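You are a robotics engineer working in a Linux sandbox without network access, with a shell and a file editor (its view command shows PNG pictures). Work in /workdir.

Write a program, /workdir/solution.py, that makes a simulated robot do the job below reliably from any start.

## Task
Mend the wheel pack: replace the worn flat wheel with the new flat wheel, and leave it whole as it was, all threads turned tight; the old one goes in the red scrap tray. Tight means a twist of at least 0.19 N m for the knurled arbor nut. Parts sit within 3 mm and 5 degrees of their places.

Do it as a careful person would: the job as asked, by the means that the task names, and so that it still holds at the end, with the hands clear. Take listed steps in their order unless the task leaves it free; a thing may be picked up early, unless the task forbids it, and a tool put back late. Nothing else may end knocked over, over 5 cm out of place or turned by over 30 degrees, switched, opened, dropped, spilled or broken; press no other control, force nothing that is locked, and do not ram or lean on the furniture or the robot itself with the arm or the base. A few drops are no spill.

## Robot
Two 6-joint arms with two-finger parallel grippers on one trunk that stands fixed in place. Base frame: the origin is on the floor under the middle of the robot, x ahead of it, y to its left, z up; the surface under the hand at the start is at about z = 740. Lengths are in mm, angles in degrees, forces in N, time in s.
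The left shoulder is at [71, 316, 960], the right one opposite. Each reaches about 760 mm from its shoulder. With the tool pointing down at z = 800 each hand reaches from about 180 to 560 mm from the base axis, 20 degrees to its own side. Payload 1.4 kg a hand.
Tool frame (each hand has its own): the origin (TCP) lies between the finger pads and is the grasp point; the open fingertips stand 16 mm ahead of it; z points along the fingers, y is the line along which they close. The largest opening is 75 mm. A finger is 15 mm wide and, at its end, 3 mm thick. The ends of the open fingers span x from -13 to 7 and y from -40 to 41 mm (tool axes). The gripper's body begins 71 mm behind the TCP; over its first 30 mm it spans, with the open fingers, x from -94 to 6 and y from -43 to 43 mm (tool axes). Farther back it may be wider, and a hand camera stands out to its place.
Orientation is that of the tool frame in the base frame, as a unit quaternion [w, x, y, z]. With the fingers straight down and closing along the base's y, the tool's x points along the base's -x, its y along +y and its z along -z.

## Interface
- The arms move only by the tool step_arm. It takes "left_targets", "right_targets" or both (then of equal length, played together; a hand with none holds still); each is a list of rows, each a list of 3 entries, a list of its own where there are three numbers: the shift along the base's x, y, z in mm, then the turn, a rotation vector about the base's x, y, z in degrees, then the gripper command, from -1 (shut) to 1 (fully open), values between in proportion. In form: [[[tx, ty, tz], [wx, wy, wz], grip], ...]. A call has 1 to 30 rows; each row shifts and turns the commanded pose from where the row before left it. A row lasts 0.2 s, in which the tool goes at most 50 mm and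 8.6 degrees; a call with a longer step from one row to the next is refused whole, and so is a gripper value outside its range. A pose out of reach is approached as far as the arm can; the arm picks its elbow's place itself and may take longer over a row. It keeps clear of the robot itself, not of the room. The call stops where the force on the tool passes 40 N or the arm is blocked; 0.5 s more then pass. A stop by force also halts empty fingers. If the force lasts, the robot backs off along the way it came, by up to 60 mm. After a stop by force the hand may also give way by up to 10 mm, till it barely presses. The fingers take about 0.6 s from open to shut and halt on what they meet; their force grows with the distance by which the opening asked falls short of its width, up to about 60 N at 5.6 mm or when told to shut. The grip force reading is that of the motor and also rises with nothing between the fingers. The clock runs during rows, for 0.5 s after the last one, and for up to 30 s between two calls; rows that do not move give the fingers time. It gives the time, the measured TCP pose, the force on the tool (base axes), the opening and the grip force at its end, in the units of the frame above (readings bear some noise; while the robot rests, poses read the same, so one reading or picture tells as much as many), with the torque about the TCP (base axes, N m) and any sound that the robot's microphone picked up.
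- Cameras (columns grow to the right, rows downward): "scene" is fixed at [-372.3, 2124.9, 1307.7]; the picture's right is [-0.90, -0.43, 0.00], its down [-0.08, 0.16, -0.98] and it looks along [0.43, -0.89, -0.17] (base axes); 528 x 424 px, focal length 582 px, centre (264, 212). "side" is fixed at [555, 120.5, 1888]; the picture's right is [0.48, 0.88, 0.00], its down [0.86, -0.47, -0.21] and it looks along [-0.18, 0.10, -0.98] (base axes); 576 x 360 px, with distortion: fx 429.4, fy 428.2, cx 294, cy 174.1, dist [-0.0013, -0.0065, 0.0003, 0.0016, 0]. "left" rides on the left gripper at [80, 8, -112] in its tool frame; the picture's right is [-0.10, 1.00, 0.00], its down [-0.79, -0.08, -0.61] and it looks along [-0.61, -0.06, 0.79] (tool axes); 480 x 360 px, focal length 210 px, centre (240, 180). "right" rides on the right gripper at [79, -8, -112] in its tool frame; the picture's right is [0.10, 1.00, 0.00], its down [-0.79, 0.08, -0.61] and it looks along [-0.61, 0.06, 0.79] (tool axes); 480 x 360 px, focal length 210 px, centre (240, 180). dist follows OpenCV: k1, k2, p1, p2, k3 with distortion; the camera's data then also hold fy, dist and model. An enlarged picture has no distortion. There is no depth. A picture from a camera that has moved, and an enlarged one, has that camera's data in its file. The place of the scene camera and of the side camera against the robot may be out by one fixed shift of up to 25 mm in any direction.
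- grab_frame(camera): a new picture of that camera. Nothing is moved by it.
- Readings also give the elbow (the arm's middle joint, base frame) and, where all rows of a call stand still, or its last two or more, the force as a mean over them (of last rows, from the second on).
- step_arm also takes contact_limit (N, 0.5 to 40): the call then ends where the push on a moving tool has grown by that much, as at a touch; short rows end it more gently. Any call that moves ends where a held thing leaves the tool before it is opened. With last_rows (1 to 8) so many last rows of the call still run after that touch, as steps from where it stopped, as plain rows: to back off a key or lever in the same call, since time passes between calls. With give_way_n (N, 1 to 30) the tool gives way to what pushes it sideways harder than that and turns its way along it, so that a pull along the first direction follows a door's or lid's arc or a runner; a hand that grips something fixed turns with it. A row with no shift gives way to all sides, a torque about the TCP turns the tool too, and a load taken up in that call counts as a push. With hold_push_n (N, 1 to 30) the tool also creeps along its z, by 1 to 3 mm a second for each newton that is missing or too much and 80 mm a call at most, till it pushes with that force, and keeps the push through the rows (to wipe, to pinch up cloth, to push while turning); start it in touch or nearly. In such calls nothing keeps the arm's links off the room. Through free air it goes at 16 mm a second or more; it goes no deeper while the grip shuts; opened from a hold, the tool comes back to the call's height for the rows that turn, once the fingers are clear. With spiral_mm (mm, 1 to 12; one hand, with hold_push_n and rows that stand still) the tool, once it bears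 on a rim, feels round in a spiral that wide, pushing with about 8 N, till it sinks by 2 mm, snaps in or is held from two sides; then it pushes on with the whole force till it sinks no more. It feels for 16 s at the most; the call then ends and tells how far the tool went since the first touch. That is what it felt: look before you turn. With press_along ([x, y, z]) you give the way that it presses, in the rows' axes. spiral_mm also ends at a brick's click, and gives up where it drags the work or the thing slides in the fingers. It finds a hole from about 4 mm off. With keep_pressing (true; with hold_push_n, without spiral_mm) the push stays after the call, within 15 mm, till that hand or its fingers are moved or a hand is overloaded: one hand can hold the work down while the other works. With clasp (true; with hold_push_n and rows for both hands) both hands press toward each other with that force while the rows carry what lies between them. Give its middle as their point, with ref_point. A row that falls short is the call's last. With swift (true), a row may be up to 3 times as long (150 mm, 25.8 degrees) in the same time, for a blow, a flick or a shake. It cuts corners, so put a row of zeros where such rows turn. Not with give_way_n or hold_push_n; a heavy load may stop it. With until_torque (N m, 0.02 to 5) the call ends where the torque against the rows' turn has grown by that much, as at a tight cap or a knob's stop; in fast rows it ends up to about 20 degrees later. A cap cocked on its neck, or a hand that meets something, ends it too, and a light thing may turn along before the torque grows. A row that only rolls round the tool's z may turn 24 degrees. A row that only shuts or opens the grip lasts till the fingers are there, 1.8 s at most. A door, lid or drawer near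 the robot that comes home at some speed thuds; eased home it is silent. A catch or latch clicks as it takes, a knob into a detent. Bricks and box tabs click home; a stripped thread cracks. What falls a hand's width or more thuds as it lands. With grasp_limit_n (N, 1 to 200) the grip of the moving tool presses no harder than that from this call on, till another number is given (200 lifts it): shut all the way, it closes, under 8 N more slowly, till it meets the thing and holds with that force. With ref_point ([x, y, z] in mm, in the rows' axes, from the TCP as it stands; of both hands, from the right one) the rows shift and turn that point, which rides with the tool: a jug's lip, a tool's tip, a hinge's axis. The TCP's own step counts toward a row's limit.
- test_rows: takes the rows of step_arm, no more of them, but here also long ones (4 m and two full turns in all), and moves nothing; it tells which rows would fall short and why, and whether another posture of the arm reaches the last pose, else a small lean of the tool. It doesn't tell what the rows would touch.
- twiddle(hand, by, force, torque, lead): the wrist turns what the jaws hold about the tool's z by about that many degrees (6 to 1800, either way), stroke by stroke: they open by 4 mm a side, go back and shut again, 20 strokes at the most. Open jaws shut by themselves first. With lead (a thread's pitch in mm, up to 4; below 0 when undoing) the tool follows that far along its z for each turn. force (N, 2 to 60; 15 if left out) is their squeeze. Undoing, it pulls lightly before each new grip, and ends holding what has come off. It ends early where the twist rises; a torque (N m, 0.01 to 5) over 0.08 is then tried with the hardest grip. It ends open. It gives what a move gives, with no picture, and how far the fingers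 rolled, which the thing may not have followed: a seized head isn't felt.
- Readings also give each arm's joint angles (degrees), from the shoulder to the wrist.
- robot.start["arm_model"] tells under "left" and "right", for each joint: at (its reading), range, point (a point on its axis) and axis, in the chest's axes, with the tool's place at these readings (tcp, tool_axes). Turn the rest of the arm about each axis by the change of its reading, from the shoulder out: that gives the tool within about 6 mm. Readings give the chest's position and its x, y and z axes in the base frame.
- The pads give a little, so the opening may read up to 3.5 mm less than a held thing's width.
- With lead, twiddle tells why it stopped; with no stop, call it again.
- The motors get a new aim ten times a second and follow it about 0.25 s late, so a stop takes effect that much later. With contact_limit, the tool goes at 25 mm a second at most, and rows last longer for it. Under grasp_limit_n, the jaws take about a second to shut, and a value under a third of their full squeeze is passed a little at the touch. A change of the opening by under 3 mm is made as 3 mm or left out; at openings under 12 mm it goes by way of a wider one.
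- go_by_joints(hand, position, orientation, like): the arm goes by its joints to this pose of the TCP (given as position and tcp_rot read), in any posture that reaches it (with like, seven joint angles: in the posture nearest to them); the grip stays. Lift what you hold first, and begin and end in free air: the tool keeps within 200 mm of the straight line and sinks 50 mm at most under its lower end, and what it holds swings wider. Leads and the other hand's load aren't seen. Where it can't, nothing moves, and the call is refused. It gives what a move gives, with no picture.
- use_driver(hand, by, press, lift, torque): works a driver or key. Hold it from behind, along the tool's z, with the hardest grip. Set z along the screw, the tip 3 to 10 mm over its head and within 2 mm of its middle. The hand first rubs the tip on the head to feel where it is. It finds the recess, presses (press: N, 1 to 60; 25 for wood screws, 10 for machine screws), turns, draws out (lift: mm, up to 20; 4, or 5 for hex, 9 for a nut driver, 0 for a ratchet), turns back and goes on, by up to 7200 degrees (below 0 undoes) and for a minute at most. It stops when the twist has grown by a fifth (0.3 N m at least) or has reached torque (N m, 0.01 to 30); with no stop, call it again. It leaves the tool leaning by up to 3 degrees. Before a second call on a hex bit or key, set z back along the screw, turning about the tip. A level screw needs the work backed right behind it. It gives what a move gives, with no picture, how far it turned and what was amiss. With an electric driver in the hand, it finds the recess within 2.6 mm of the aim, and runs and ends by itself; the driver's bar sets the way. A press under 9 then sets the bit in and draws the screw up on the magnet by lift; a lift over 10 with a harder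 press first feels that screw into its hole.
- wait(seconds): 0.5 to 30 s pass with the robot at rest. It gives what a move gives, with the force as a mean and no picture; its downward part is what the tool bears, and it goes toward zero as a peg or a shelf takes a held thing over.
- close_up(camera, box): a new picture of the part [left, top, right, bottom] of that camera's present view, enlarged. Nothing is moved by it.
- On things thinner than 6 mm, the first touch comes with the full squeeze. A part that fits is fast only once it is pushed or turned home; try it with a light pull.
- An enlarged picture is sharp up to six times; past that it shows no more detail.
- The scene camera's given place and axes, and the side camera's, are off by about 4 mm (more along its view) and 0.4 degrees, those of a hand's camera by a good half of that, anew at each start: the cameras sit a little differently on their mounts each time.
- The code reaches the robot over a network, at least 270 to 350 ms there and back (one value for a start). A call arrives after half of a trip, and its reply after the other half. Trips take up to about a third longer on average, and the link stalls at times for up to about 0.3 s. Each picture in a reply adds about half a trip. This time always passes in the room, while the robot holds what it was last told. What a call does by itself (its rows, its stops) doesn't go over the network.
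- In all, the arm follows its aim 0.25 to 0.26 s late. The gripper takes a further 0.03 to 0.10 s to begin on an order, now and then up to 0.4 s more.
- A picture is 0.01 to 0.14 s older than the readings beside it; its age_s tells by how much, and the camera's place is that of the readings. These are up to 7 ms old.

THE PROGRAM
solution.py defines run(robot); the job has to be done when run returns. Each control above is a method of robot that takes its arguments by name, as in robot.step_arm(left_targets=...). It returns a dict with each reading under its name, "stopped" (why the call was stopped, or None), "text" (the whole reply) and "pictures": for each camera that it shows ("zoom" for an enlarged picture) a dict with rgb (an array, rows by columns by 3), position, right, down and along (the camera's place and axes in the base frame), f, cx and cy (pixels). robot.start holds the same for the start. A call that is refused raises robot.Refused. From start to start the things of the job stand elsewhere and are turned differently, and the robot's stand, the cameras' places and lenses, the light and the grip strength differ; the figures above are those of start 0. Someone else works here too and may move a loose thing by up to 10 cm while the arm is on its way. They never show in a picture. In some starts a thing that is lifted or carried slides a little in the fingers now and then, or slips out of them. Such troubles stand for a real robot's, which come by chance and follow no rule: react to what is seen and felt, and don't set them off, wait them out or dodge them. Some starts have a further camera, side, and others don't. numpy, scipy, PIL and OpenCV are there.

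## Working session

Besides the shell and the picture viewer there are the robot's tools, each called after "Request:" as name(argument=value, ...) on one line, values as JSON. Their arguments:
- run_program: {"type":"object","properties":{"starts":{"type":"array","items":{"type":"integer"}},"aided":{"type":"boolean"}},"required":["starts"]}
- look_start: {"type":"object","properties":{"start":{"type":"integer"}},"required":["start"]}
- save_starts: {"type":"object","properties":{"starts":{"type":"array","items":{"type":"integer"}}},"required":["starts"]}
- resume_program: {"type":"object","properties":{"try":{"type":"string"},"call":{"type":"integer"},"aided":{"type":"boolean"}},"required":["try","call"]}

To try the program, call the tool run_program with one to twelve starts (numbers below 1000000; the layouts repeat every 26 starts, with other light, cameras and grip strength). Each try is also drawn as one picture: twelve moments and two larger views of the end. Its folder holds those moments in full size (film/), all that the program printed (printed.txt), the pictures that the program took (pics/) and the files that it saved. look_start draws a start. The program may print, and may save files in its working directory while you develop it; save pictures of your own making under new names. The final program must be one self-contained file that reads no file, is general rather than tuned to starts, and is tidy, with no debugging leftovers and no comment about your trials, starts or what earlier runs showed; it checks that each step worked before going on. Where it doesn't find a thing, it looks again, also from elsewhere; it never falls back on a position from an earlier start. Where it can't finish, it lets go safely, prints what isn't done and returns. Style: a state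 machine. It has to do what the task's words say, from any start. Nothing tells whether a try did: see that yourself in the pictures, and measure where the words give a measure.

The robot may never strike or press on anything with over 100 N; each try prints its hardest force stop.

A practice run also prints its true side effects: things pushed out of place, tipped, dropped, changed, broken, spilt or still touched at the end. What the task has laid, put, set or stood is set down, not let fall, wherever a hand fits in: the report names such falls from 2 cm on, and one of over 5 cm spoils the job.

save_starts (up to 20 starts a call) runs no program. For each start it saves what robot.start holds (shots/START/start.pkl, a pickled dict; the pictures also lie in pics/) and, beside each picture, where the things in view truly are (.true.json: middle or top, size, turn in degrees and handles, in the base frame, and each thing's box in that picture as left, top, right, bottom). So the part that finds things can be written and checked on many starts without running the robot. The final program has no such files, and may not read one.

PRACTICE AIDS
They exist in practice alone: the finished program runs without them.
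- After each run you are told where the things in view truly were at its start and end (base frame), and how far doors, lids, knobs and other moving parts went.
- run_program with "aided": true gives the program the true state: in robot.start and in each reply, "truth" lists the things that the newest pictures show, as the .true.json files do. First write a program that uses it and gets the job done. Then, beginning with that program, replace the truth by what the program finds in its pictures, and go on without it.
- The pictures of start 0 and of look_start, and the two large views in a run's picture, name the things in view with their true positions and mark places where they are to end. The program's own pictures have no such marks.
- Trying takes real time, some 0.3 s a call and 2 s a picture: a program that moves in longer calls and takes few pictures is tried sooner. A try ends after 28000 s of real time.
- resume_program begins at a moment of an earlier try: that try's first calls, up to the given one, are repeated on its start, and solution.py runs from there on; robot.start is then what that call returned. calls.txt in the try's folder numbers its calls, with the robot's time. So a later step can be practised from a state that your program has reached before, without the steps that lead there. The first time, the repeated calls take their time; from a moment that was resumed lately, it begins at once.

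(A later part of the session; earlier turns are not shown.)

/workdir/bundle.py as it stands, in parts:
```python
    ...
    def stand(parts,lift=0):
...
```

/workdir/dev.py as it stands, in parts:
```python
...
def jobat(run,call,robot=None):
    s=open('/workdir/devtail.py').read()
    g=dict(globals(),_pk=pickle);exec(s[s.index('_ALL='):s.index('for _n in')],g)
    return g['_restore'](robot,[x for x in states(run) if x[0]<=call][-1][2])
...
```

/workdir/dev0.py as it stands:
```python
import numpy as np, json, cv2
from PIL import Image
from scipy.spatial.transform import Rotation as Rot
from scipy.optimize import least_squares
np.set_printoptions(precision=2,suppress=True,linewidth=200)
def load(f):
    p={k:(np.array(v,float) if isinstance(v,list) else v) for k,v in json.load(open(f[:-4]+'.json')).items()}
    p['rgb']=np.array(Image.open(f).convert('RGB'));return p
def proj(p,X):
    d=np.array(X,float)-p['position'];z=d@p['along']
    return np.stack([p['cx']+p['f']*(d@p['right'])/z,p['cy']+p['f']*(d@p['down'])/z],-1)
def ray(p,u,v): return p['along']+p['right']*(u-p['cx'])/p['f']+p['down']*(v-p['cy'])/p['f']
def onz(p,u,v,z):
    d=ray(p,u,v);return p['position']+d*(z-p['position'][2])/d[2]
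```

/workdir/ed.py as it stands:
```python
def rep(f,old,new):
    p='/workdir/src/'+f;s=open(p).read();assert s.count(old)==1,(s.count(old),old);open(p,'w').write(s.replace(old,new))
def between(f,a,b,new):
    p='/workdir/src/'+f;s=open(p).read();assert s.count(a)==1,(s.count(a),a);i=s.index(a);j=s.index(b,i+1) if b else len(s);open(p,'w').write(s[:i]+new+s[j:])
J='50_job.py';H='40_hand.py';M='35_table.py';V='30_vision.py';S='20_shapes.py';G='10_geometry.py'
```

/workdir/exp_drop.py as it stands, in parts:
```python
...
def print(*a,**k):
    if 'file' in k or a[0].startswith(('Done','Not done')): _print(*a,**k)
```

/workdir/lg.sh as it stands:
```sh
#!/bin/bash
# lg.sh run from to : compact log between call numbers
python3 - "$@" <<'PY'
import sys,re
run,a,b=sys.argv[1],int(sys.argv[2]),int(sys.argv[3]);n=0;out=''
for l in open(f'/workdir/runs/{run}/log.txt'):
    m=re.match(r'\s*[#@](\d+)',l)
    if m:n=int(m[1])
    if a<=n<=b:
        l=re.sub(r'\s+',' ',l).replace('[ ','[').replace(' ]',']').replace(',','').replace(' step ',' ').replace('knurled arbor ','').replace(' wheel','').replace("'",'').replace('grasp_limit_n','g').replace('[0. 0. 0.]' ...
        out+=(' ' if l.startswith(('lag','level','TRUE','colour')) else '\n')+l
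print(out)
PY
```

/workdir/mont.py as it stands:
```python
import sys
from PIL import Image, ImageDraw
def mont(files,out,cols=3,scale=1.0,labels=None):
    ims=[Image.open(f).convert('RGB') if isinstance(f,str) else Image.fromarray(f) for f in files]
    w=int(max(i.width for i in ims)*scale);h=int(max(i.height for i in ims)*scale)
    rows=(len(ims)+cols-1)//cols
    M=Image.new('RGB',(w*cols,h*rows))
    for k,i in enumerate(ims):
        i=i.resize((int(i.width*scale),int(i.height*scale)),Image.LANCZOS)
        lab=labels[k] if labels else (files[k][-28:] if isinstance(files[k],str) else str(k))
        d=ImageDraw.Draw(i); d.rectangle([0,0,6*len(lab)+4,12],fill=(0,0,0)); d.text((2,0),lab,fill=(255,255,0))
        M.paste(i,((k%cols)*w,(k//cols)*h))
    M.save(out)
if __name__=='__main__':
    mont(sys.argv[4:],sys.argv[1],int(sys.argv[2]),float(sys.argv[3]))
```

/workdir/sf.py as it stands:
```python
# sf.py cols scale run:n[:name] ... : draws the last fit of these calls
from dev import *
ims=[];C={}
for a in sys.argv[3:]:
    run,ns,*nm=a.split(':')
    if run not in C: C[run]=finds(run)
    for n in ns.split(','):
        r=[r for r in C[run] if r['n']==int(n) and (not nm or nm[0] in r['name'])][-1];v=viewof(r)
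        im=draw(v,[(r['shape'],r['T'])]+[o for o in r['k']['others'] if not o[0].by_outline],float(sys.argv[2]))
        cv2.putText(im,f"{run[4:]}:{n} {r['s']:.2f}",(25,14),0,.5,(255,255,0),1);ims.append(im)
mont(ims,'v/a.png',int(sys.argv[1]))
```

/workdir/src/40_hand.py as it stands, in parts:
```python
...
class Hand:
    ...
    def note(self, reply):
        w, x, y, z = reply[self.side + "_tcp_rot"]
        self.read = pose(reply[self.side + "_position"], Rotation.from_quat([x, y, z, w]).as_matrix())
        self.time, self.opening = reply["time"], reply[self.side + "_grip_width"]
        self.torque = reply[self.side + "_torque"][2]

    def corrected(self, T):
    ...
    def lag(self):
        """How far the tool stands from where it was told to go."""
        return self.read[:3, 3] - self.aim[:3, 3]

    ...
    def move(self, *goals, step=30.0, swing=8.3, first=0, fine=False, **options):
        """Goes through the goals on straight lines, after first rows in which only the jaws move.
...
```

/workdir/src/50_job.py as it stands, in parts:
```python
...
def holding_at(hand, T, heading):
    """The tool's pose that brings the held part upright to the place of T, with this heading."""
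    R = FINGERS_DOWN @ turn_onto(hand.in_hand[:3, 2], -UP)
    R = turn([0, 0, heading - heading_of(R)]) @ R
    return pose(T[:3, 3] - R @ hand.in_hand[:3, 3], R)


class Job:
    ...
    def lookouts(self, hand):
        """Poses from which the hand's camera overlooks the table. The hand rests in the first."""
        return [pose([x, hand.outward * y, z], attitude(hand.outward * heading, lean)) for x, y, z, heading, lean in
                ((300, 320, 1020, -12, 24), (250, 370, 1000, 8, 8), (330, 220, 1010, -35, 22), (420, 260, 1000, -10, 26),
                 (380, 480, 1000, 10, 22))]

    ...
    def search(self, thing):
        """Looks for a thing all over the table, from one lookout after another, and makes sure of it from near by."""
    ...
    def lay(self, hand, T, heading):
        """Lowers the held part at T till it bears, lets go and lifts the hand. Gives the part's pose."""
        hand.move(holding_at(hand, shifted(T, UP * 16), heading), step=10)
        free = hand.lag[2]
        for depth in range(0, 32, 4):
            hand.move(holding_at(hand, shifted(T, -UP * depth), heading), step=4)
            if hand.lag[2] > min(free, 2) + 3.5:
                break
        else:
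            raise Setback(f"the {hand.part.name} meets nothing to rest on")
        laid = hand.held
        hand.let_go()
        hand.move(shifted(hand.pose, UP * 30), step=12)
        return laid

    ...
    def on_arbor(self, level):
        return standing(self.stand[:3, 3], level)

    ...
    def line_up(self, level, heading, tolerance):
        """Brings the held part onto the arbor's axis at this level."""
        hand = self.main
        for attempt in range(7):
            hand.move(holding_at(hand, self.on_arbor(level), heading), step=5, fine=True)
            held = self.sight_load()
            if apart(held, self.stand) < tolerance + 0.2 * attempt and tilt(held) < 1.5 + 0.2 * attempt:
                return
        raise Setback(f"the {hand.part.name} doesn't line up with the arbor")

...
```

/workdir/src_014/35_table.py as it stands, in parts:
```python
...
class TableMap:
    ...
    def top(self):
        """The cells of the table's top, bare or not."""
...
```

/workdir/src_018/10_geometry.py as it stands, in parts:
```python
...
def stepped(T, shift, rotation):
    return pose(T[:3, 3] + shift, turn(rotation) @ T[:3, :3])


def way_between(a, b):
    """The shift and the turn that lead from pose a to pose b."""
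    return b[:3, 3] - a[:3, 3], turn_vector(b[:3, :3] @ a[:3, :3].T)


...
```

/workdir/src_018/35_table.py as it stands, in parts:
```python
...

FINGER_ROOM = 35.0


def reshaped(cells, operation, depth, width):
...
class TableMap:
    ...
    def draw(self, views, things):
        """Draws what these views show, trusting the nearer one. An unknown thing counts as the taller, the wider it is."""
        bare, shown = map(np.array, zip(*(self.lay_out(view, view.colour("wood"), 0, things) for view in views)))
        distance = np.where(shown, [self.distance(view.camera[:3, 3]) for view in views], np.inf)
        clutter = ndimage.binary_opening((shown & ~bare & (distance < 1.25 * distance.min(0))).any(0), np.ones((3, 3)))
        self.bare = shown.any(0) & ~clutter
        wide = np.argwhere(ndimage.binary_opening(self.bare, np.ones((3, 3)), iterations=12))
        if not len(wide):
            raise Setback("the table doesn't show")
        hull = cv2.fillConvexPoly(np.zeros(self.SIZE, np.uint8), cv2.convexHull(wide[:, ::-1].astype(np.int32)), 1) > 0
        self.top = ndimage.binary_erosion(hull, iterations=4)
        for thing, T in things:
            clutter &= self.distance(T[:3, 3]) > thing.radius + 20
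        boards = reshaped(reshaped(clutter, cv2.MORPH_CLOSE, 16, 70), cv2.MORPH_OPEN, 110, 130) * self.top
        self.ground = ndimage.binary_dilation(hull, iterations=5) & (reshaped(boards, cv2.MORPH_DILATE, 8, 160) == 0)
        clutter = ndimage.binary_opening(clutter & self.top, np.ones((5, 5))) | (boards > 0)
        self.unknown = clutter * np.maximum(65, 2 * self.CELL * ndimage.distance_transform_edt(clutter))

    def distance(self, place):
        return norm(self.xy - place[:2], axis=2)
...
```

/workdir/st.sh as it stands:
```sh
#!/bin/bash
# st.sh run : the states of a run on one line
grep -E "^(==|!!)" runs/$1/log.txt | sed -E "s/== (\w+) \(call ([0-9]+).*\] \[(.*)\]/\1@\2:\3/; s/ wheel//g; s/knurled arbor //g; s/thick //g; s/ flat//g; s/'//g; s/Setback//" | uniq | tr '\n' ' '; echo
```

```bash
cd /workdir && ./lg.sh 019_start200 178 203 | cut -c1-230; echo; ./lg.sh 019_start211 425 462 | cut -c1-200
```

```text
@178 find pack span 8 s=0.77 at [453.11 416.16 740.49] d [-0.29 1.51 0.49] rot [-0.01 -0.03 0.16] colour brown 6 9 level 65.0
#179 t330 l n2 0 0 {g: 50.0} -> [451.0 415.0 830.0] F [0.7 0.4 2.1] T [0.01 0.06 0.0] w 38.2 52.0 lag [0.3 0. 0.1] [0.01 0.08 -0.12]
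#180 t333 l n11 [0.3 0. 62.9] [0. 0.1 -0.1] -> [448.9 414.5 889.9] F [-0.4 0.0 -3.3] T [0.02 0.01 0.04] w 38.2 51.6 lag [-2.1 -0.5 -2.9] [-0.04 0.2 0.09]
#181 t334 l n1 [-0.4 0.5 8.] [0. -0.1 0.2] -> [448.6 414.6 898.6] F [-0.6 -0.3 -4.0] T [0.04 -0.04 0.0] w 38.2 52.3 lag [-2. -0.9 -2.2] [-0.06 0.41 -0.11]
@182 find bevel span 5 s=0.79 at [450.61 414.2 873.24] d [-0.03 -0.04 0.48] rot [0.01 -0.09 0.]
@183 find pack span 8 s=0.84 at [453.89 414.51 740.4] d [0.49 -0.13 0.4] rot [-0.07 -0.07 0.08]
== set_down (call 183 cpu 35) [worn flat] [bevel]
#184 t339 l n13 [-125.1 -101.9 -95.1] [-0.2 -0.3 -13.6] -> [322.8 314.4 807.5] F [0.6 0.1 0.4] T [0.0 0.06 -0.04] w 38.2 52.2 lag [-2.7 0.8 1.8] [-0.08 0.14 0.07]
@185 find bevel span 5 s=0.83 at [324.96 313.12 782.18] d [-0.05 0.02 0.03] rot [0.01 0.01 -0.]
#187 t341 l n3 [0. 0. -24.] [0. -0.1 0.] -> [323.0 313.6 782.7] F [-1.7 -0.3 0.9] T [0.0 0.02 -0.01] w 38.2 51.7 lag [-2.5 0. 1.] [-0.08 0.24 0.07]
#188 t343 l n5 [0. 0. -16.] 0 -> [323.2 312.9 765.1] F [-2.2 0.1 1.3] T [-0.02 0.08 0.04] w 38.2 51.7 lag [-2.3 -0.7 -0.6] [-0.21 0.24 0.17]
#189 t344 l n2 [0. 0. -4.] 0 -> [323.0 312.9 763.8] F [-3.5 0.4 16.9] T [-0.28 -0.03 -0.04] w 38.2 52.4 lag [-2.5 -0.7 2.1] [-0.09 0.35 0.07]
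#190 t346 l n2 [0. 0. -4.] 0 -> [321.6 312.9 761.7] F [-6.8 0.5 29.0] T [-0.14 -0.28 -0.08] w 38.2 51.8 lag [-3.9 -0.7 4.] [-0.1 0.93 0.07]
#191 t347 l n2 [0. 0. -4.] 0 -> [322.7 312.7 763.4] F [-3.4 -0.5 17.6] T [-0.3 -0.01 -0.05] w 38.2 51.6 stopped in row 2 (left hand): the force on the tool passed its limit at 45 N (the readings are from after the stop); the comma
!! set_down Setback("the left hand didnt get there: stopped in row 2 (left hand): the force on the tool passed its limit at 45 N (the readings are from after the stop); the commanded pose is now the measured one")
== recover (call 191 cpu 36) [worn flat] [bevel]
#192 t349 l n8 [0. 0. 47.3] 0 -> [319.4 311.8 806.1] F [0.1 0.6 -2.8] T [-0.02 -0.08 -0.05] w 38.2 51.6 [stops so far: 1 the hardest at 45 N] lag [-3.3 -0.9 -4.6] [-0. 0.68 -0.12]
== set_down (call 192 cpu 36) [worn flat] [bevel]
#193 t351 l n3 [2.8 0.9 -5.] [0.2 -0.7 -0.1] -> [322.4 313.4 802.3] F [-0.3 -0.1 -0.7] T [0.0 0.05 0.02] w 38.2 51.5 [stops so far: 1 the hardest at 45 N] lag [-3.1 -0.2 -3.4] [-0.08 0.93 0.]
@194 find bevel span 5 s=0.83 at [324.11 311.9 777.3] d [-0.1 0.03 0.22] rot [0.04 0.05 -0.]
#196 t353 l n3 [0.1 -0.1 -24.3] 0 -> [321.7 313.1 778.6] F [-5.2 0.1 1.3] T [-0.02 0.11 -0.06] w 38.2 51.9 [stops so far: 1 the hardest at 45 N] lag [-3.9 -0.4 -2.8] [0.08 0.82 -0.21]
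#197 t355 l n4 [0. 0. -16.] 0 -> [321.5 312.8 763.9] F [-3.3 2.4 11.5] T [-0.35 -0.25 -0.08] w 38.2 52.1 [stops so far: 1 the hardest at 45 N] lag [-4.1 -0.7 -1.5] [0.07 0.93 -0.21]
#198 t356 l n1 [0. 0. -4.] 0 -> [321.0 313.0 762.8] F [-7.0 0.1 26.7] T [0.01 -0.3 0.0] w 38.2 52.2 [stops so far: 1 the hardest at 45 N] lag [-4.6 -0.5 1.4] [0.09 1.04 -0.32]
#199 t357 l n1 [-4.6 -0.5 1.4] [0.1 1. -0.3] -> [320.9 313.3 763.3] F [-5.1 0.1 16.0] T [-0.01 -0.26 0.0] w 38.2 52.2 [stops so far: 1 the hardest at 45 N] lag [-0.1 0.3 0.5] [-0.03 -0.07 0.09]
#200 t359 l n2 0 0 -> [321.4 312.9 764.3] F [0.1 0.9 1.0] T [0.0 0.01 0.02] w 56.3 0.0 [stops so far: 1 the hardest at 45 N] lag [0.4 -0.1 1.5] [-0.01 -0.18 -0.02]
#201 t361 l n3 [0.4 -0.1 31.5] [0. -0.2 0.] -> [319.7 312.2 791.0] F [3.9 1.3 -2.0] T [-0.05 0.04 -0.05] w 56.3 0.0 [stops so far: 1 the hardest at 45 N] lag [-1.7 -0.7 -3.3] [-0.02 0.6 -0.03]
@202 find bevel span 12 s=0.85 at [323.19 311.57 739.01] d [0.25 0.08 1.68] rot [-0.22 -0.46 0.]
@202 find bevel span 8 s=0.85 at [323.19 311.57 739.01] d [-0. -0. 0.] rot [-0. -0. 0.] colour brown 12 12
== pull_off (call 202 cpu 36) [worn flat] []
#203 t365 l n11 [129.5 102.6 101.9] [0.1 0.1 13.9] -> [450.1 412.6 895.1] F [-4.1 -1.5 -0.3] T [-0.03 -0.03 -0.03] w 56.3 0.1 [stops so far: 1 the hardest at 45 N] lag [-0.8 -2.9 -1.1] [0.12 0.26 -0.52]


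@425 find nut span 5 s=0.86 at [440.71 423.69 774.45] d [0.83 0.22 1.01] rot [0.12 -0.08 -0.]
== slip_on (call 425 cpu 59) [new flat bevel thick spacer dish] [nut]
#426 t671 l n15 [113.7 -210.6 100.9] [-1.9 -0.7 22.3] -> [552.6 205.9 901.5] F [-7.7 2.2 -1.9] T [-0.04 -0.06 -0.01] w 36.3 53.4 lag [0.8 -0.5 -0.6] [-0.13 -0.28 -0.13]
@427 find nut span 5 s=0.82 at [555.63 213.24 876.7] d [-0.18 -0.16 0.17] rot [-0.19 0.04 -0.]
@428 find pack span 20 s=0.73 at [562.28 208.04 742.8] d [7.24 -6.41 2.8] rot [-2.78 -1.55 0.01]
#429 t674 l n3 [2.6 2.1 -11.1] [-2.6 -1.6 -0.2] -> [553.8 209.4 889.8] F [11.3 -2.5 -0.3] T [0.05 0.03 -0.01] w 36.3 52.8 lag [-0.6 0.9 -1.2] [0.24 0.48 0.39]
@430 find nut span 5 s=0.83 at [552.95 216.19 861.71] d [-0.03 -0.01 0.02] rot [0.05 0.02 -0.]
@431 find pack span 6 s=0.74 at [554.98 215.57 741.09] d [-0.06 1.12 1.09] rot [-0.01 -0.04 0.11]
#432 t677 l n1 [1.8 -0.5 2.3] [-0.1 0. 0.1] -> [556.0 208.6 893.2] F [-11.1 1.4 -1.8] T [-0.03 -0.09 0.04] w 36.3 53.2 lag [-0.2 0.6 -0.1] [0.18 -0.06 0.22]
@433 find nut span 5 s=0.82 at [555.94 214.17 864.61] d [0.02 0.02 -0.02] rot [0.04 -0.01 0.]
@434 find pack span 6 s=0.73 at [554.64 213.94 739.77] d [-0.4 -0.5 -0.23] rot [0.02 0.11 -0.09]
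#435 t679 l n1 [-1.1 -0.2 -1.8] [0. 0.1 -0.1] -> [554.1 209.0 889.9] F [7.3 -1.8 -0.4] T [0.04 0.04 0.01] w 36.3 52.8 lag [-1. 1.2 -1.6] [0.38 0.28 0.39]
@436 find nut span 5 s=0.83 at [554.24 215.13 861.45] d [-0. -0.01 0.] rot [-0.04 0.02 0.]
@437 find pack span 6 s=0.73 at [555.67 214.47 740.32] d [0.62 0.02 0.32] rot [-0.02 -0.1 0.06]
#438 t682 l n1 [1.1 -0.5 1.9] [0. -0.1 0.] -> [556.5 207.6 892.6] F [-9.4 2.0 -2.4] T [-0.02 -0.02 0.0] w 36.3 53.3 lag [0.3 0.3 -0.8] [0.3 -0.02 0.24]
@439 find nut span 5 s=0.82 at [556.32 213.71 864.3] d [0.02 0.02 -0.02] rot [0.04 -0.02 -0.]
@440 find pack span 6 s=0.73 at [554.31 213.34 739.62] d [-0.73 -1.11 -0.38] rot [-0.02 0.12 -0.15]
#441 t684 l n1 [-1.7 -0.1 -1.7] [0. 0.1 -0.1] -> [553.1 207.8 889.9] F [11.3 -2.9 -0.2] T [0.07 0.04 0.06] w 36.3 52.8 lag [-1.4 0.6 -1.8] [-0.03 0.27 0.02]
@442 find nut span 5 s=0.83 at [553.06 214.99 861.24] d [-0.04 -0.03 0.04] rot [-0.01 0.04 0.]
@443 find pack span 6 s=0.72 at [555.37 215.45 740.45] d [0.33 1.01 0.45] rot [0.01 -0.12 0.07]
#444 t687 l n1 [1.9 0.5 2.] [0. -0.2 0.1] -> [556.5 208.0 893.3] F [-11.7 1.5 -2.7] T [-0.05 -0.1 -0.05] w 36.3 53.0 lag [0.1 0.3 -0.4] [0.09 0.13 -0.05]
@445 find nut span 5 s=0.82 at [556.8 213.91 865.06] d [0.04 0.03 -0.04] rot [-0. -0.03 -0.]
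@446 find pack span 6 s=0.72 at [554.8 214.71 739.61] d [-0.25 0.26 -0.39] rot [0. 0.16 0.03]
#447 t690 l n1 [-1.6 0.8 -2.5] [0. 0.2 0.] -> [553.3 208.7 889.7] F [7.1 -1.9 0.1] T [0.01 0.02 0.04] w 36.3 52.8 lag [-1.5 0.2 -1.5] [0.05 0.42 -0.17]
@448 find nut span 5 s=0.83 at [553.05 214.27 861.11] d [0.01 0.01 -0.01] rot [0.08 0.01 -0.]
@449 find pack span 6 s=0.73 at [555.46 214.53 740.32] d [0.42 0.08 0.32] rot [0.03 -0.15 0.05]
!! slip_on Setback("the nut doesnt line up with the arbor")
== recover (call 449 cpu 63) [new flat bevel thick spacer dish] [nut]
#450 t693 l n3 [-1.8 -0.4 14.5] [0.2 0.4 -0.1] -> [552.4 208.2 904.6] F [8.7 -0.7 -0.5] T [-0.02 -0.06 0.03] w 36.3 53.0 lag [-0.6 0.1 -1.1] [-0. -0.05 -0.05]
== slip_on (call 450 cpu 63) [new flat bevel thick spacer dish] [nut]
#451 t694 l n3 [2. 0.2 0.] [-0.2 -0.5 0.1] -> [554.7 208.0 906.2] F [-7.0 0.2 -2.5] T [-0.02 -0.01 0.02] w 36.3 53.2 lag [-0.3 -0.3 0.5] [0.09 0.41 -0.17]
@452 find nut span 5 s=0.82 at [554.49 213.85 877.33] d [0.02 0.01 -0.01] rot [-0.02 -0.06 -0.]
@453 find pack span 20 s=0.73 at [554.61 214.24 739.31] d [-0.44 -0.21 -0.69] rot [0.03 0.17 -0.11]
#454 t697 l n4 [0.5 0.4 -15.] [0. 0.2 -0.1] -> [554.3 208.8 889.1] F [-4.4 0.0 -1.3] T [0.01 -0.02 0.02] w 36.3 53.2 lag [-1.2 0.1 -1.6] [0.23 0.5 -0.03]
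@455 find nut span 5 s=0.83 at [553.92 215.12 861.25] d [-0.05 -0.03 0.04] rot [-0.03 0.08 0.]
@456 find pack span 6 s=0.73 at [555.36 214.86 740.19] d [0.32 0.41 0.19] rot [-0. -0.11 0.12]
#457 t700 l n1 [1. -0.2 1.9] [0. -0.2 0.2] -> [555.3 208.5 890.4] F [0.1 0.9 -1.6] T [0.01 0.02 -0.03] w 36.3 52.9 lag [-1.2 -0. -2.2] [-0.03 0.37 -0.19]
@458 find nut span 5 s=0.83 at [554.89 214.25 862.46] d [0.03 0.02 -0.02] rot [0.02 -0. -0.]
@459 find pack span 6 s=0.73 at [554.95 214.1 740.59] d [-0.09 -0.35 0.59] rot [-0.02 -0.01 -0.01]
#460 t703 l n3 [-0.1 -0.1 -6.9] [0. 0. -0.1] -> [555.4 208.6 886.3] F [-9.1 1.9 -0.6] T [0.2 0.2 0.05] w 36.3 52.8 lag [-1. 0.2 0.6] [0.01 0.26 -0.09]
@461 find nut span 5 s=0.82 at [555.08 214.63 857.52] d [-0.03 -0.03 -0.1] rot [-0.29 0.3 0.]
@462 find pack span 6 s=0.73 at [554.77 214.78 738.99] d [-0.27 0.34 -1.01] rot [0.01 0.07 0.04]
== start_thread (call 462 cpu 65) [new flat bevel thick spacer dish] [nut]
```

```bash
cd /workdir && cp -r src src_019 && cat > t.py <<'EOF'
from ed import *
rep(H,'''        self.torque = reply[self.side + "_torque"][2]
''','''        self.lift, self.torque = reply[self.side + "_contact_force"][2], reply[self.side + "_torque"][2]
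''')
rep(J,'''        free = hand.lag[2]
''','''        lag, lift = min(hand.lag[2], 2), hand.lift
''')
rep(J,'''            if hand.lag[2] > min(free, 2) + 3.5:''','''            if hand.lag[2] > lag + 3.5 or hand.lift > lift + 12:''')
rep(J,'''            hand.move(holding_at(hand, self.on_arbor(level), heading), step=5, fine=True)
            held''','''            shift, rotation = way_between(hand.pose, holding_at(hand, self.on_arbor(level), heading))
            hand.move(stepped(hand.pose, shift * (1.0 if attempt < 2 else 0.6), rotation), step=5, fine=True)
            held''')
EOF
python3 t.py; cat > t2.py <<'EOF'
import re,glob,numpy as np
# vertical force while lowering in lay(): free-air rise against contact
rows=[]
for f in sorted(glob.glob('runs/01[79]_*/log.txt')):
    st=None;seq=[]
    L=open(f).read().split('\n')
    for i,l in enumerate(L):
        if l.startswith('=='):
            if seq: rows.append((f,seq))
            st=l.split()[1];seq=[]
        m=re.match(r'#(\d+) t\d+ step \w n(\d+) \[(.*?)\] .*-> \[(.*?)\] F \[(.*?)\]',l)
        if m and st in('set_down','scrap'):
            d=[float(x) for x in m[3].split()];lag=[float(x) for x in re.search(r'\[(.*?)\]',L[i+1])[1].split()]
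            seq.append((round(d[2]),float(m[4].split(',')[2]),float(m[5].split(',')[2]),lag[2]))
fr=[];co=[]
for f,s in rows:
    k=[i for i,x in enumerate(s) if x[0]==-16]
    if not k: continue
    k=k[-1];base=s[k-1];steps=[s[k]]
    for x in s[k+1:]:
        if x[0]!=-4: break
        steps.append(x)
    zend=steps[-1][1]
    fr+=[x[2]-base[2] for x in steps if x[1]>zend+4];co.append(steps[-1][2]-base[2])
print(len(fr),np.percentile(fr,[50,90,99,100]),len(co),np.percentile(co,[0,1,10,50,90,99,100]))
EOF
python3 t2.py; ./st.sh 018_start130 | cut -c1-1500;  ./st.sh 018_start142 | cut -c1-1800; python3 land.py 018 | grep -E "130|142"
```

```text
14 [-0.05   1.37   1.922  2.   ] 148 [ 4.2    4.641  6.44  11.7   19.93  28.165 29.6  ]
survey@0: unscrew@44: set_down@117:nut pull_off@128: set_down@139:dish !!  set_down (the dish slipped out of the left hand) recover@140:dish trace@142: survey@169: !!  survey ("the right hand didnt get there: stopped in row 9 (right hand): the arm was blocked (forearm on something outside); the commanded pose is now the measured one") recover@223: survey@223: !!  survey ("the right hand didnt get there: stopped in row 9 (right hand): the arm was blocked; the commanded pose is now the measured one") recover@274: survey@274: !!  survey ("the right hand didnt get there: stopped in row 9 (right hand): the arm was blocked; the commanded pose is now the measured one") recover@327: survey@327: !!  survey ("the right hand didnt get there: stopped in row 9 (right hand): the arm was blocked (forearm on something outside); the commanded pose is now the measured one") recover@379: survey@379: !!  survey ("the right hand didnt get there: stopped in row 9 (right hand): the arm was blocked; the commanded pose is now the measured one") recover@430: survey@430: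 !!  survey ("the right hand didnt get there: stopped in row 9 (right hand): the arm was blocked; the commanded pose is now the measured one") recover@481: survey@481: !!  survey ("the right hand didnt get there: stopped in row 9 (right hand): the arm was blocked (forearm on something outside); the commanded pose is now the measured one") recover@531: survey@531: !!  survey ("the right hand didnt get there: stopped in row 9 (right hand)
survey@0: unscrew@44: set_down@115:nut pull_off@126: set_down@137:dish !!  set_down (the dish slipped out of the left hand) recover@138:dish trace@140: pull_off@144: set_down@155:spacer pull_off@166: set_down@177:bevel pull_off@188: set_down@199:worn pick_up@209: scrap@221:worn pick_up@236: slip_on@248:new !!  slip_on (the new slipped out of the left hand) recover@249:new trace@251: pick_up@276: !!  pick_up ("the new isnt where it was") recover@289: trace@290: pick_up@292: !!  pick_up ("the new isnt where it was") recover@306: trace@307: pick_up@309: !!  pick_up ("the new isnt where it was") recover@324: trace@325: pick_up@327: !!  pick_up ("the new isnt where it was") recover@341: trace@342: pick_up@344: !!  pick_up ("the new isnt where it was") recover@360: trace@361: pick_up@363: !!  pick_up ("the new isnt where it was") recover@377: trace@378: pick_up@380: !!  pick_up ("the new isnt where it was") recover@394: trace@395: pick_up@397: !!  pick_up ("the new isnt where it was") recover@413: trace@414: pick_up@416: !!  pick_up ("the new isnt where it was") recover@430: trace@431: pick_up@433: !!  pick_up ("the new isnt where it was") recover@447: trace@448: pick_up@450: !!  pick_up ("the new isnt where it was") recover@466: trace@467: pick_up@469: !!  pick_up ("the new isnt where it was") recover@484: trace@485: pick_up@487: !!  pick_up ("the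 new isnt where it was") recover@501: trace@502: pick_up@504: !!  pick_up ("the new isnt where it was") recover@519: trace@520: pick_up@522: !!  pick_up ("the new isnt where it was") recover@536: trace@537: pick_up@539: !!  pick_up ("the new isnt where it was") recover@553: trace@554: pick_up@556: !!  pick_up ("the new isnt where it was") recover@570: trace@571: pick_up@573: !!  pick_up ("the new isnt where it was") recover@587: tra
130 140 set_down dish whee TEST from arbor 108 z 106 144 moved [-73.   1.] z 748.0 tilt 180
142 138 set_down dish whee TEST from arbor 106 z 93 142 moved [ 0. 53.] z 748.0 tilt 0
142 249 slip_on new flat  TEST from arbor 25 z 134 253 moved [ -75. -149.] z 751.0 tilt 180
```

```bash
cd /workdir && ./lg.sh 018_start130 215 224 | cut -c1-230; ls runs/018_start130/film | head -30; grep -c "" runs/018_start130/calls.txt; sed -n 222,224p runs/018_start130/calls.txt | cut -c1-300
```

```text
@216 find dish span 35 s=0.34 at [483.8 186.96 750.39] d [-8.2 -29.04 10.39] rot [-0.13 0.57 0.]
@216 find dish span 8 s=0.35 at [483.53 186.08 750.94] d [-0.28 -0.87 0.56] rot [-0.04 -0.1 0.]
@217 find dish span 35 s=0.21 at [494.83 195.44 699.58] d [-17.17 39.44 -40.42] rot [-2.23 6.61 -0.]
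@217 find dish span 8 s=0.22 at [494.63 196.48 700.14] d [-0.2 1.05 0.56] rot [0.54 3.4 -0.2]
#218 t402 r n8 [-120. -60. 20.] [-0.4 2.1 1.9] -> [302.8 -318.3 1010.4] F [1.8 -0.4 1.7] T [-0.02 -0.01 -0.02] w 75.0 0.1 lag [0.9 -0.1 -0.3] [-0.25 -0.16 -0.23]
#219 t405 l n10 [80. 160. -20.] [-0.9 1.6 22.] -> [376.7 487.0 1005.8] F [4.3 4.6 3.2] T [-0.01 0.04 -0.05] w 75.0 0.1 lag [0.2 -1.1 -0.3] [0.05 0.07 -0.08]
@221 find dish span 35 s=0.20 at [359.82 504.56 752.23] d [-8.18 0.56 12.23] rot [-5.65 -3.48 0.03]
@221 find dish span 8 s=0.20 at [358.63 504.36 755.31] d [-1.18 -0.2 3.08] rot [-1.46 1.03 -0.19]
#222 t409 l n10 [-80. -160. 20.] [0.9 -1.6 -22.] -> [296.9 328.2 1026.5] F [3.1 0.4 2.8] T [0.01 -0.04 -0.05] w 75.0 0.1 lag [0.4 0.1 0.4] [-0.15 -0.29 -0.28]
#223 t412 r n10 [80. -160. -20.] [-0.9 1.1 -22.] -> [350.4 -428.4 1001.1] F [-0.3 5.0 3.6] T [0.07 0.16 0.02] w 75.0 0.1 stopped in row 9 (right hand): the arm was blocked (forearm on something outside); the commanded pose is now 
!! survey Setback("the right hand didnt get there: stopped in row 9 (right hand): the arm was blocked (forearm on something outside); the commanded pose is now the measured one")
== recover (call 223 cpu 72) [worn flat bevel thick spacer] []
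== survey (call 223 cpu 72) [worn flat bevel thick spacer] []
#224 t414 r n8 [-48.5 110.2 9.6] [0.1 -3.4 15.9] -> [307.0 -320.8 1010.4] F [2.9 -0.1 1.8] T [0.03 -0.05 0.03] w 75.0 0.1 [the right forearm leant on something up to 7 N stops so far: 1] lag [5.1 -2.6 -0.3] [-0.13 -0.84 -0.16]
00_0s.png
01_40s.png
02_64s.png
03_105s.png
04_154s.png
05_201s.png
06_290s.png
07_368s.png
08_508s.png
09_705s.png
10_782s.png
11_915s.png
583
222 409.2 s step_arm
223 411.8 s step_arm
224 414.3 s step_arm
```

View /workdir/runs/018_start130/film.png

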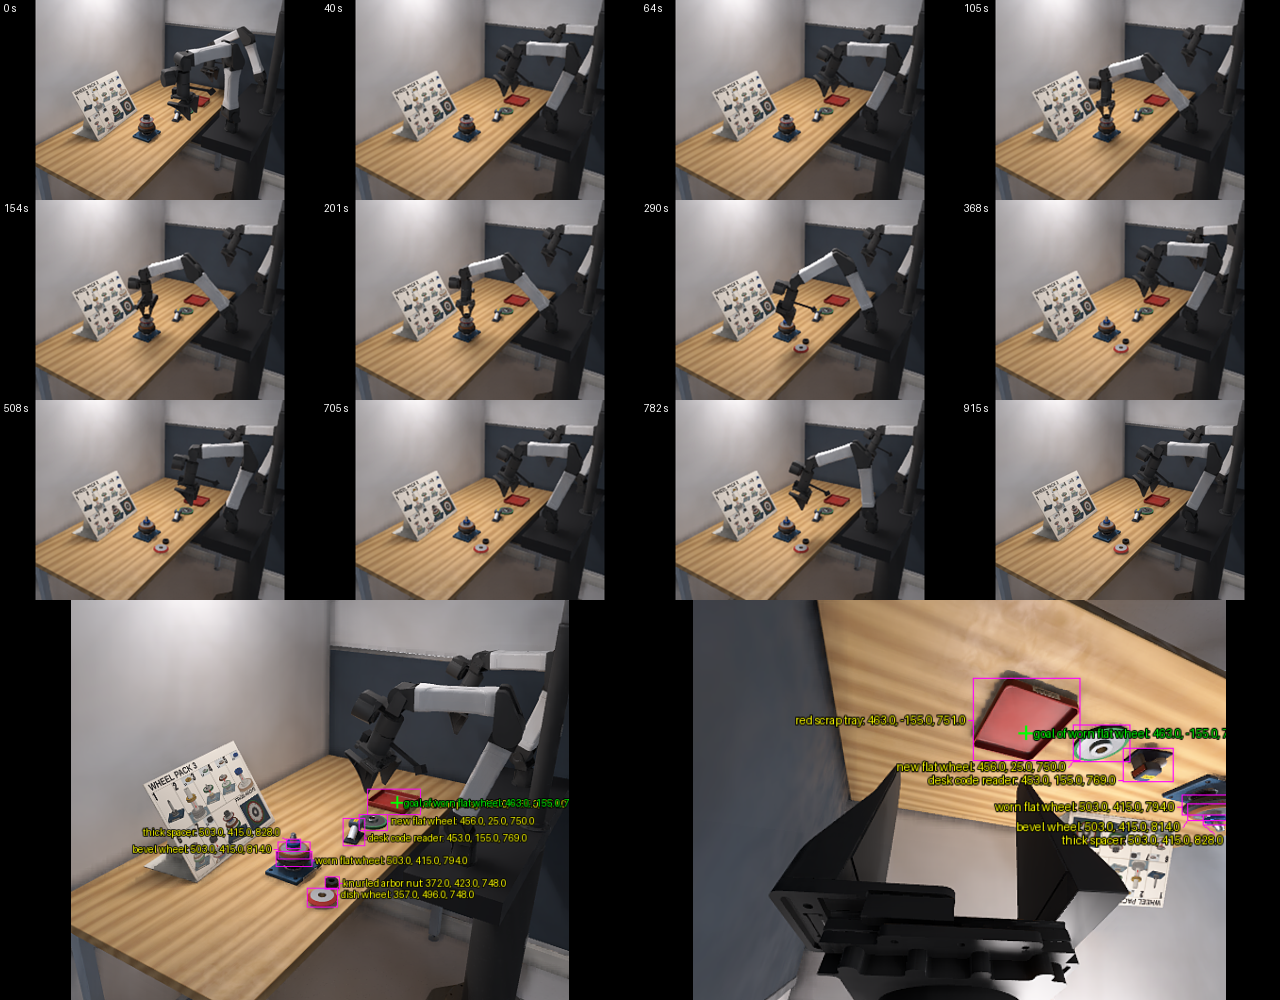

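```bash
cd /workdir && cat > t2.py <<'EOF'
from dev import *
for r in sorted(glob.glob('runs/01[79]_*')):
    r=r[5:];J=jobat(r,100)
    ys=J.table.xy[J.table.top][:,1];xs=J.table.xy[J.table.top][:,0]
    row=J.table.top[70];yy=J.table.xy[70][row][:,1]
    print(r,J.stand[:2,3].round(),'top y',ys.min(),ys.max(),'at x400',yy.min(),'rel',round(yy.min()-J.stand[1,3]),'x',xs.min(),xs.max(),'shoulder',J.hands[1].arm.base.round())
EOF
python3 t2.py
```

```text
017_start104 [506. 412.] top y -492.0 740.0 at x400 -476.0 rel -888 x 292.0 900.0 shoulder [  60. -300.  919.]
017_start106 [553. 316.] top y -568.0 740.0 at x400 -568.0 rel -884 x 340.0 900.0 shoulder [  60. -300.  919.]
017_start107 [555. 215.] top y -684.0 740.0 at x400 -684.0 rel -899 x 340.0 900.0 shoulder [  60. -300.  919.]
017_start108 [554. 314.] top y -576.0 740.0 at x400 -568.0 rel -882 x 344.0 900.0 shoulder [  60. -300.  919.]
017_start111 [555. 311.] top y -580.0 740.0 at x400 -572.0 rel -883 x 340.0 900.0 shoulder [  60. -300.  919.]
017_start112 [553. 215.] top y -704.0 704.0 at x400 -704.0 rel -919 x 336.0 900.0 shoulder [  60. -300.  919.]
017_start119 [553. 312.] top y -576.0 740.0 at x400 -568.0 rel -880 x 340.0 900.0 shoulder [  60. -300.  919.]
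017_start122 [454. 412.] top y -480.0 740.0 at x400 -476.0 rel -888 x 252.0 900.0 shoulder [  60. -300.  919.]
017_start123 [554. 316.] top y -576.0 740.0 at x400 -568.0 rel -884 x 284.0 900.0 shoulder [  60. -300.  919.]
017_start125 [554. 267.] top y -620.0 740.0 at x400 -616.0 rel -883 x 336.0 900.0 shoulder [  60. -300.  919.]
017_start127 [502. 421.] top y -468.0 740.0 at x400 -468.0 rel -889 x 292.0 900.0 shoulder [  60. -300.  919.]
017_start129 [554. 311.] top y -580.0 740.0 at x400 -572.0 rel -883 x 340.0 900.0 shoulder [  60. -300.  919.]
019_start200 [453. 415.] top y -488.0 740.0 at x400 -484.0 rel -899 x 248.0 900.0 shoulder [  60. -300.  919.]
019_start201 [554. 317.] top y -572.0 740.0 at x400 -568.0 rel -885 x 352.0 900.0 shoulder [  60. -300.  919.]
019_start202 [554. 219.] top y -668.0 708.0 at x400 -668.0 rel -887 x 252.0 900.0 shoulder [  60. -300.  919.]
019_start203 [554. 267.] top y -624.0 740.0 at x400 -616.0 rel -883 x 352.0 900.0 shoulder [  60. -300.  919.]
019_start204 [553. 208.] top y -672.0 692.0 at x400 -660.0 rel -868 x 344.0 900.0 shoulder [  60. -300.  919.]
019_start205 [501. 422.] top y -468.0 740.0 at x400 -468.0 rel -890 x 288.0 900.0 shoulder [  60. -300.  919.]
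019_start206 [552. 265.] top y -624.0 740.0 at x400 -616.0 rel -881 x 340.0 900.0 shoulder [  60. -300.  919.]
019_start207 [554. 311.] top y -576.0 740.0 at x400 -568.0 rel -879 x 336.0 900.0 shoulder [  60. -300.  919.]
019_start208 [506. 413.] top y -488.0 740.0 at x400 -476.0 rel -889 x 292.0 900.0 shoulder [  60. -300.  919.]
019_start209 [553. 313.] top y -576.0 740.0 at x400 -572.0 rel -885 x 340.0 900.0 shoulder [  60. -300.  919.]
019_start210 [553. 316.] top y -564.0 740.0 at x400 -564.0 rel -880 x 336.0 900.0 shoulder [  60. -300.  919.]
019_start211 [555. 214.] top y -684.0 704.0 at x400 -684.0 rel -898 x 340.0 900.0 shoulder [  60. -300.  919.]
```

```bash
cd /workdir && cat > t.py <<'EOF'
from ed import *
rep(J,'''                 (380, 480, 1000, 10, 22))]''','''                 (350, 320, 1010, 25, 24))]''')
rep(M,'''        self.unknown = clutter * np.maximum(65, 2 * self.CELL * ndimage.distance_transform_edt(clutter))
''','''        self.unknown = clutter * np.maximum(65, 2 * self.CELL * ndimage.distance_transform_edt(clutter))
        self.unknown[:, ~ndimage.binary_erosion(self.top.any(0), iterations=5)] = WALL
''')
rep(M,'''FINGER_ROOM = 35.0
''','''FINGER_ROOM = 35.0
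WALL = 400.0    # how high a wall counts, which may stand at either end of the table
''')
EOF
python3 t.py; ./lg.sh 018_start130 142 150 | cut -c1-150; ./lg.sh 018_start142 251 256 | cut -c1-150;  ./lg.sh 018_start142 272 282 | cut -c1-150; rm -f v/a.png; python3 sf.py 3 1 018_start130:144,146,147 018_start142:255,276,278
```

```text
#142 t292 l n2 0 0 -> [429.2 495.4 875.3] F [1.1 0.3 1.3] T [-0.03 0.02 0.01] w 56.0 0.1 lag [-0.7 0.4 -1.] [-0.03 -0.01 -0.01]
== trace (call 142 cpu 32) [worn flat bevel thick spacer] []
#143 t294 l n7 [-86.7 -43.4 65.1] [0. -0.1 -0.4] -> [343.5 452.2 940.5] F [2.9 1.3 0.3] T [0.09 0.02 0.01] w 75.0 0.0 lag [0.3 0.6 -0.9] [0.09 0.26 0.
@144 find dish span 40 s=0.11 at [435.28 459.45 873.19] d [-0.9 -28.81 25.79] rot [-1.78 3.97 0.01]
@144 find dish span 8 s=0.13 at [419.44 454.65 887.26] d [-15.84 -4.8 14.07] rot [2.26 8.31 -0.42]
@146 find dish span 35 s=0.31 at [362.62 498.6 738.73] d [-1.38 -1.4 -1.27] rot [0.63 0.97 0.]
@146 find dish span 8 s=0.31 at [362.62 498.6 738.73] d [-0. -0. 0.] rot [0. 0. -0.]
@147 find dish span 35 s=0.05 at [293.04 476.79 752.4] d [-2.96 -3.21 12.4] rot [4.81 6.17 0.03]
@147 find dish span 8 s=0.07 at [288.59 470.08 768.87] d [-4.44 -6.7 16.48] rot [-1.84 2.52 0.41]
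@148 find dish span 8 s=0.29 at [353.45 490.98 759.51] d [-0.06 -0.06 0.13] rot [-0.07 0.04 0.]
@149 find dish span 8 s=0.15 at [322.47 469.33 805.64] d [6.11 -0.63 -9.16] rot [1.19 -0.22 0.11]
#150 t306 l n9 [66.3 -52.5 -0.] [-2.3 -1.1 50.] -> [409.5 398.4 942.2] F [-3.1 0.1 -1.4] T [-0.01 -0.03 -0.02] w 75.0 0.0 lag [-0. -0.7 0.8] [0.29 0.0

#251 t468 l n2 0 0 -> [445.4 391.5 903.0] F [1.3 1.0 -0.2] T [-0.02 0.04 -0.03] w 56.1 0.0 lag [-0.2 0.2 -0.5] [-0.03 -0.05 -0.03]
== trace (call 251 cpu 43) [] []
#252 t470 l n3 [5.1 21.7 -5.7] [-0.2 0. 3.4] -> [449.7 413.5 898.5] F [-1.3 0.1 0.6] T [0.01 0.06 0.01] w 56.1 0.1 lag [-1. 0.5 0.7] [0.26 -0.02 -0.14
@253 find pack span 8 s=0.33 at [450.36 413.55 736.51] d [-2.74 0.69 -3.49] rot [0.3 1.15 0.13]
@254 find pack span 40 s=0.35 at [450.39 413.57 736.4] d [-2.7 0.71 -3.6] rot [0.3 1.16 0.13]
@255 find pack span 40 s=0.27 at [454.4 413.58 736.53] d [-0.91 3.66 -0.81] rot [0.96 0.03 0.12]
#256 t474 l n7 [-100. -43.9 40.] [-0.1 0.1 -2.8] -> [351.1 369.1 936.8] F [2.0 0.6 0.6] T [0.03 -0.02 0.02] w 75.0 0.0 lag [0.4 0. -1.] [0.16 -0.07 0.

@272 find new flat span 8 s=0.37 at [412.19 238.95 846.85] d [-1.5 -1.91 -0.39] rot [6.76 5.78 0.09]
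#273 t505 l n15 [-34.9 149.2 -0.] [-1.6 1.3 -100.] -> [367.4 451.5 937.4] F [-4.0 -3.1 -2.4] T [0.07 -0.02 0.03] w 75.0 0.0 lag [-0.6 -0.3 -0.4] [-0.0
@274 find new flat span 40 s=0.23 at [492.48 409.35 883.76] d [44.7 18.45 8.8] rot [4.78 -8.35 -0.01]
@274 find new flat span 8 s=0.27 at [499.63 403.17 880.2] d [7.15 -6.18 -3.56] rot [3.55 -2.79 0.28]
@276 find new flat span 35 s=0.57 at [364.36 238.84 748.03] d [-3.64 6.84 8.03] rot [-0.09 0.97 -0.]
@276 find new flat span 8 s=0.57 at [364.36 238.84 748.03] d 0 rot [-0. 0. 0.] colour green 12 12
== pick_up (call 276 cpu 61) [] []
#277 t511 l n12 [-2.3 -209.9 -96.3] [-0.1 1. -4.4] -> [365.5 241.5 842.7] F [-0.5 0.5 2.3] T [-0.05 0.05 -0.03] w 56.1 0.1 lag [-0.2 -0.4 1.2] [-0.4 -
@278 find new flat span 45 s=0.55 at [372.11 242.8 739.97] d [4.58 3.69 -0.03] rot [0.17 -0.6 0.]
@278 find new flat span 8 s=0.55 at [372.11 242.8 739.97] d 0 rot [0. -0. 0.] colour green 12 12
#279 t514 l n5 [3.6 3.4 -43.1] [0.1 -0.6 0.] -> [369.5 244.2 799.2] F [-3.6 0.5 1.5] T [-0.01 0.1 -0.04] w 56.1 0.0 lag [0.2 -1.1 0.8] [-0.23 0.22 0.1
@280 find new flat span 10 s=0.54 at [370.73 242.52 740.05] d [-0.4 -0.01 0.05] rot [0. 0.11 -0.] colour green 10 10
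#281 t516 l n3 [-0.3 0. -20.9] [0. 0.1 0.] -> [368.8 244.7 778.1] F [-3.7 0.4 1.7] T [-0.03 0.07 0.05] w 56.1 0.1 lag [-0.2 -0.6 0.6] [-0.23 0.12 0.17
@282 find new flat span 6 s=0.53 at [370.99 242.77 740.32] d [0.16 0.25 0.32] rot [0.04 -0.02 0.]
```

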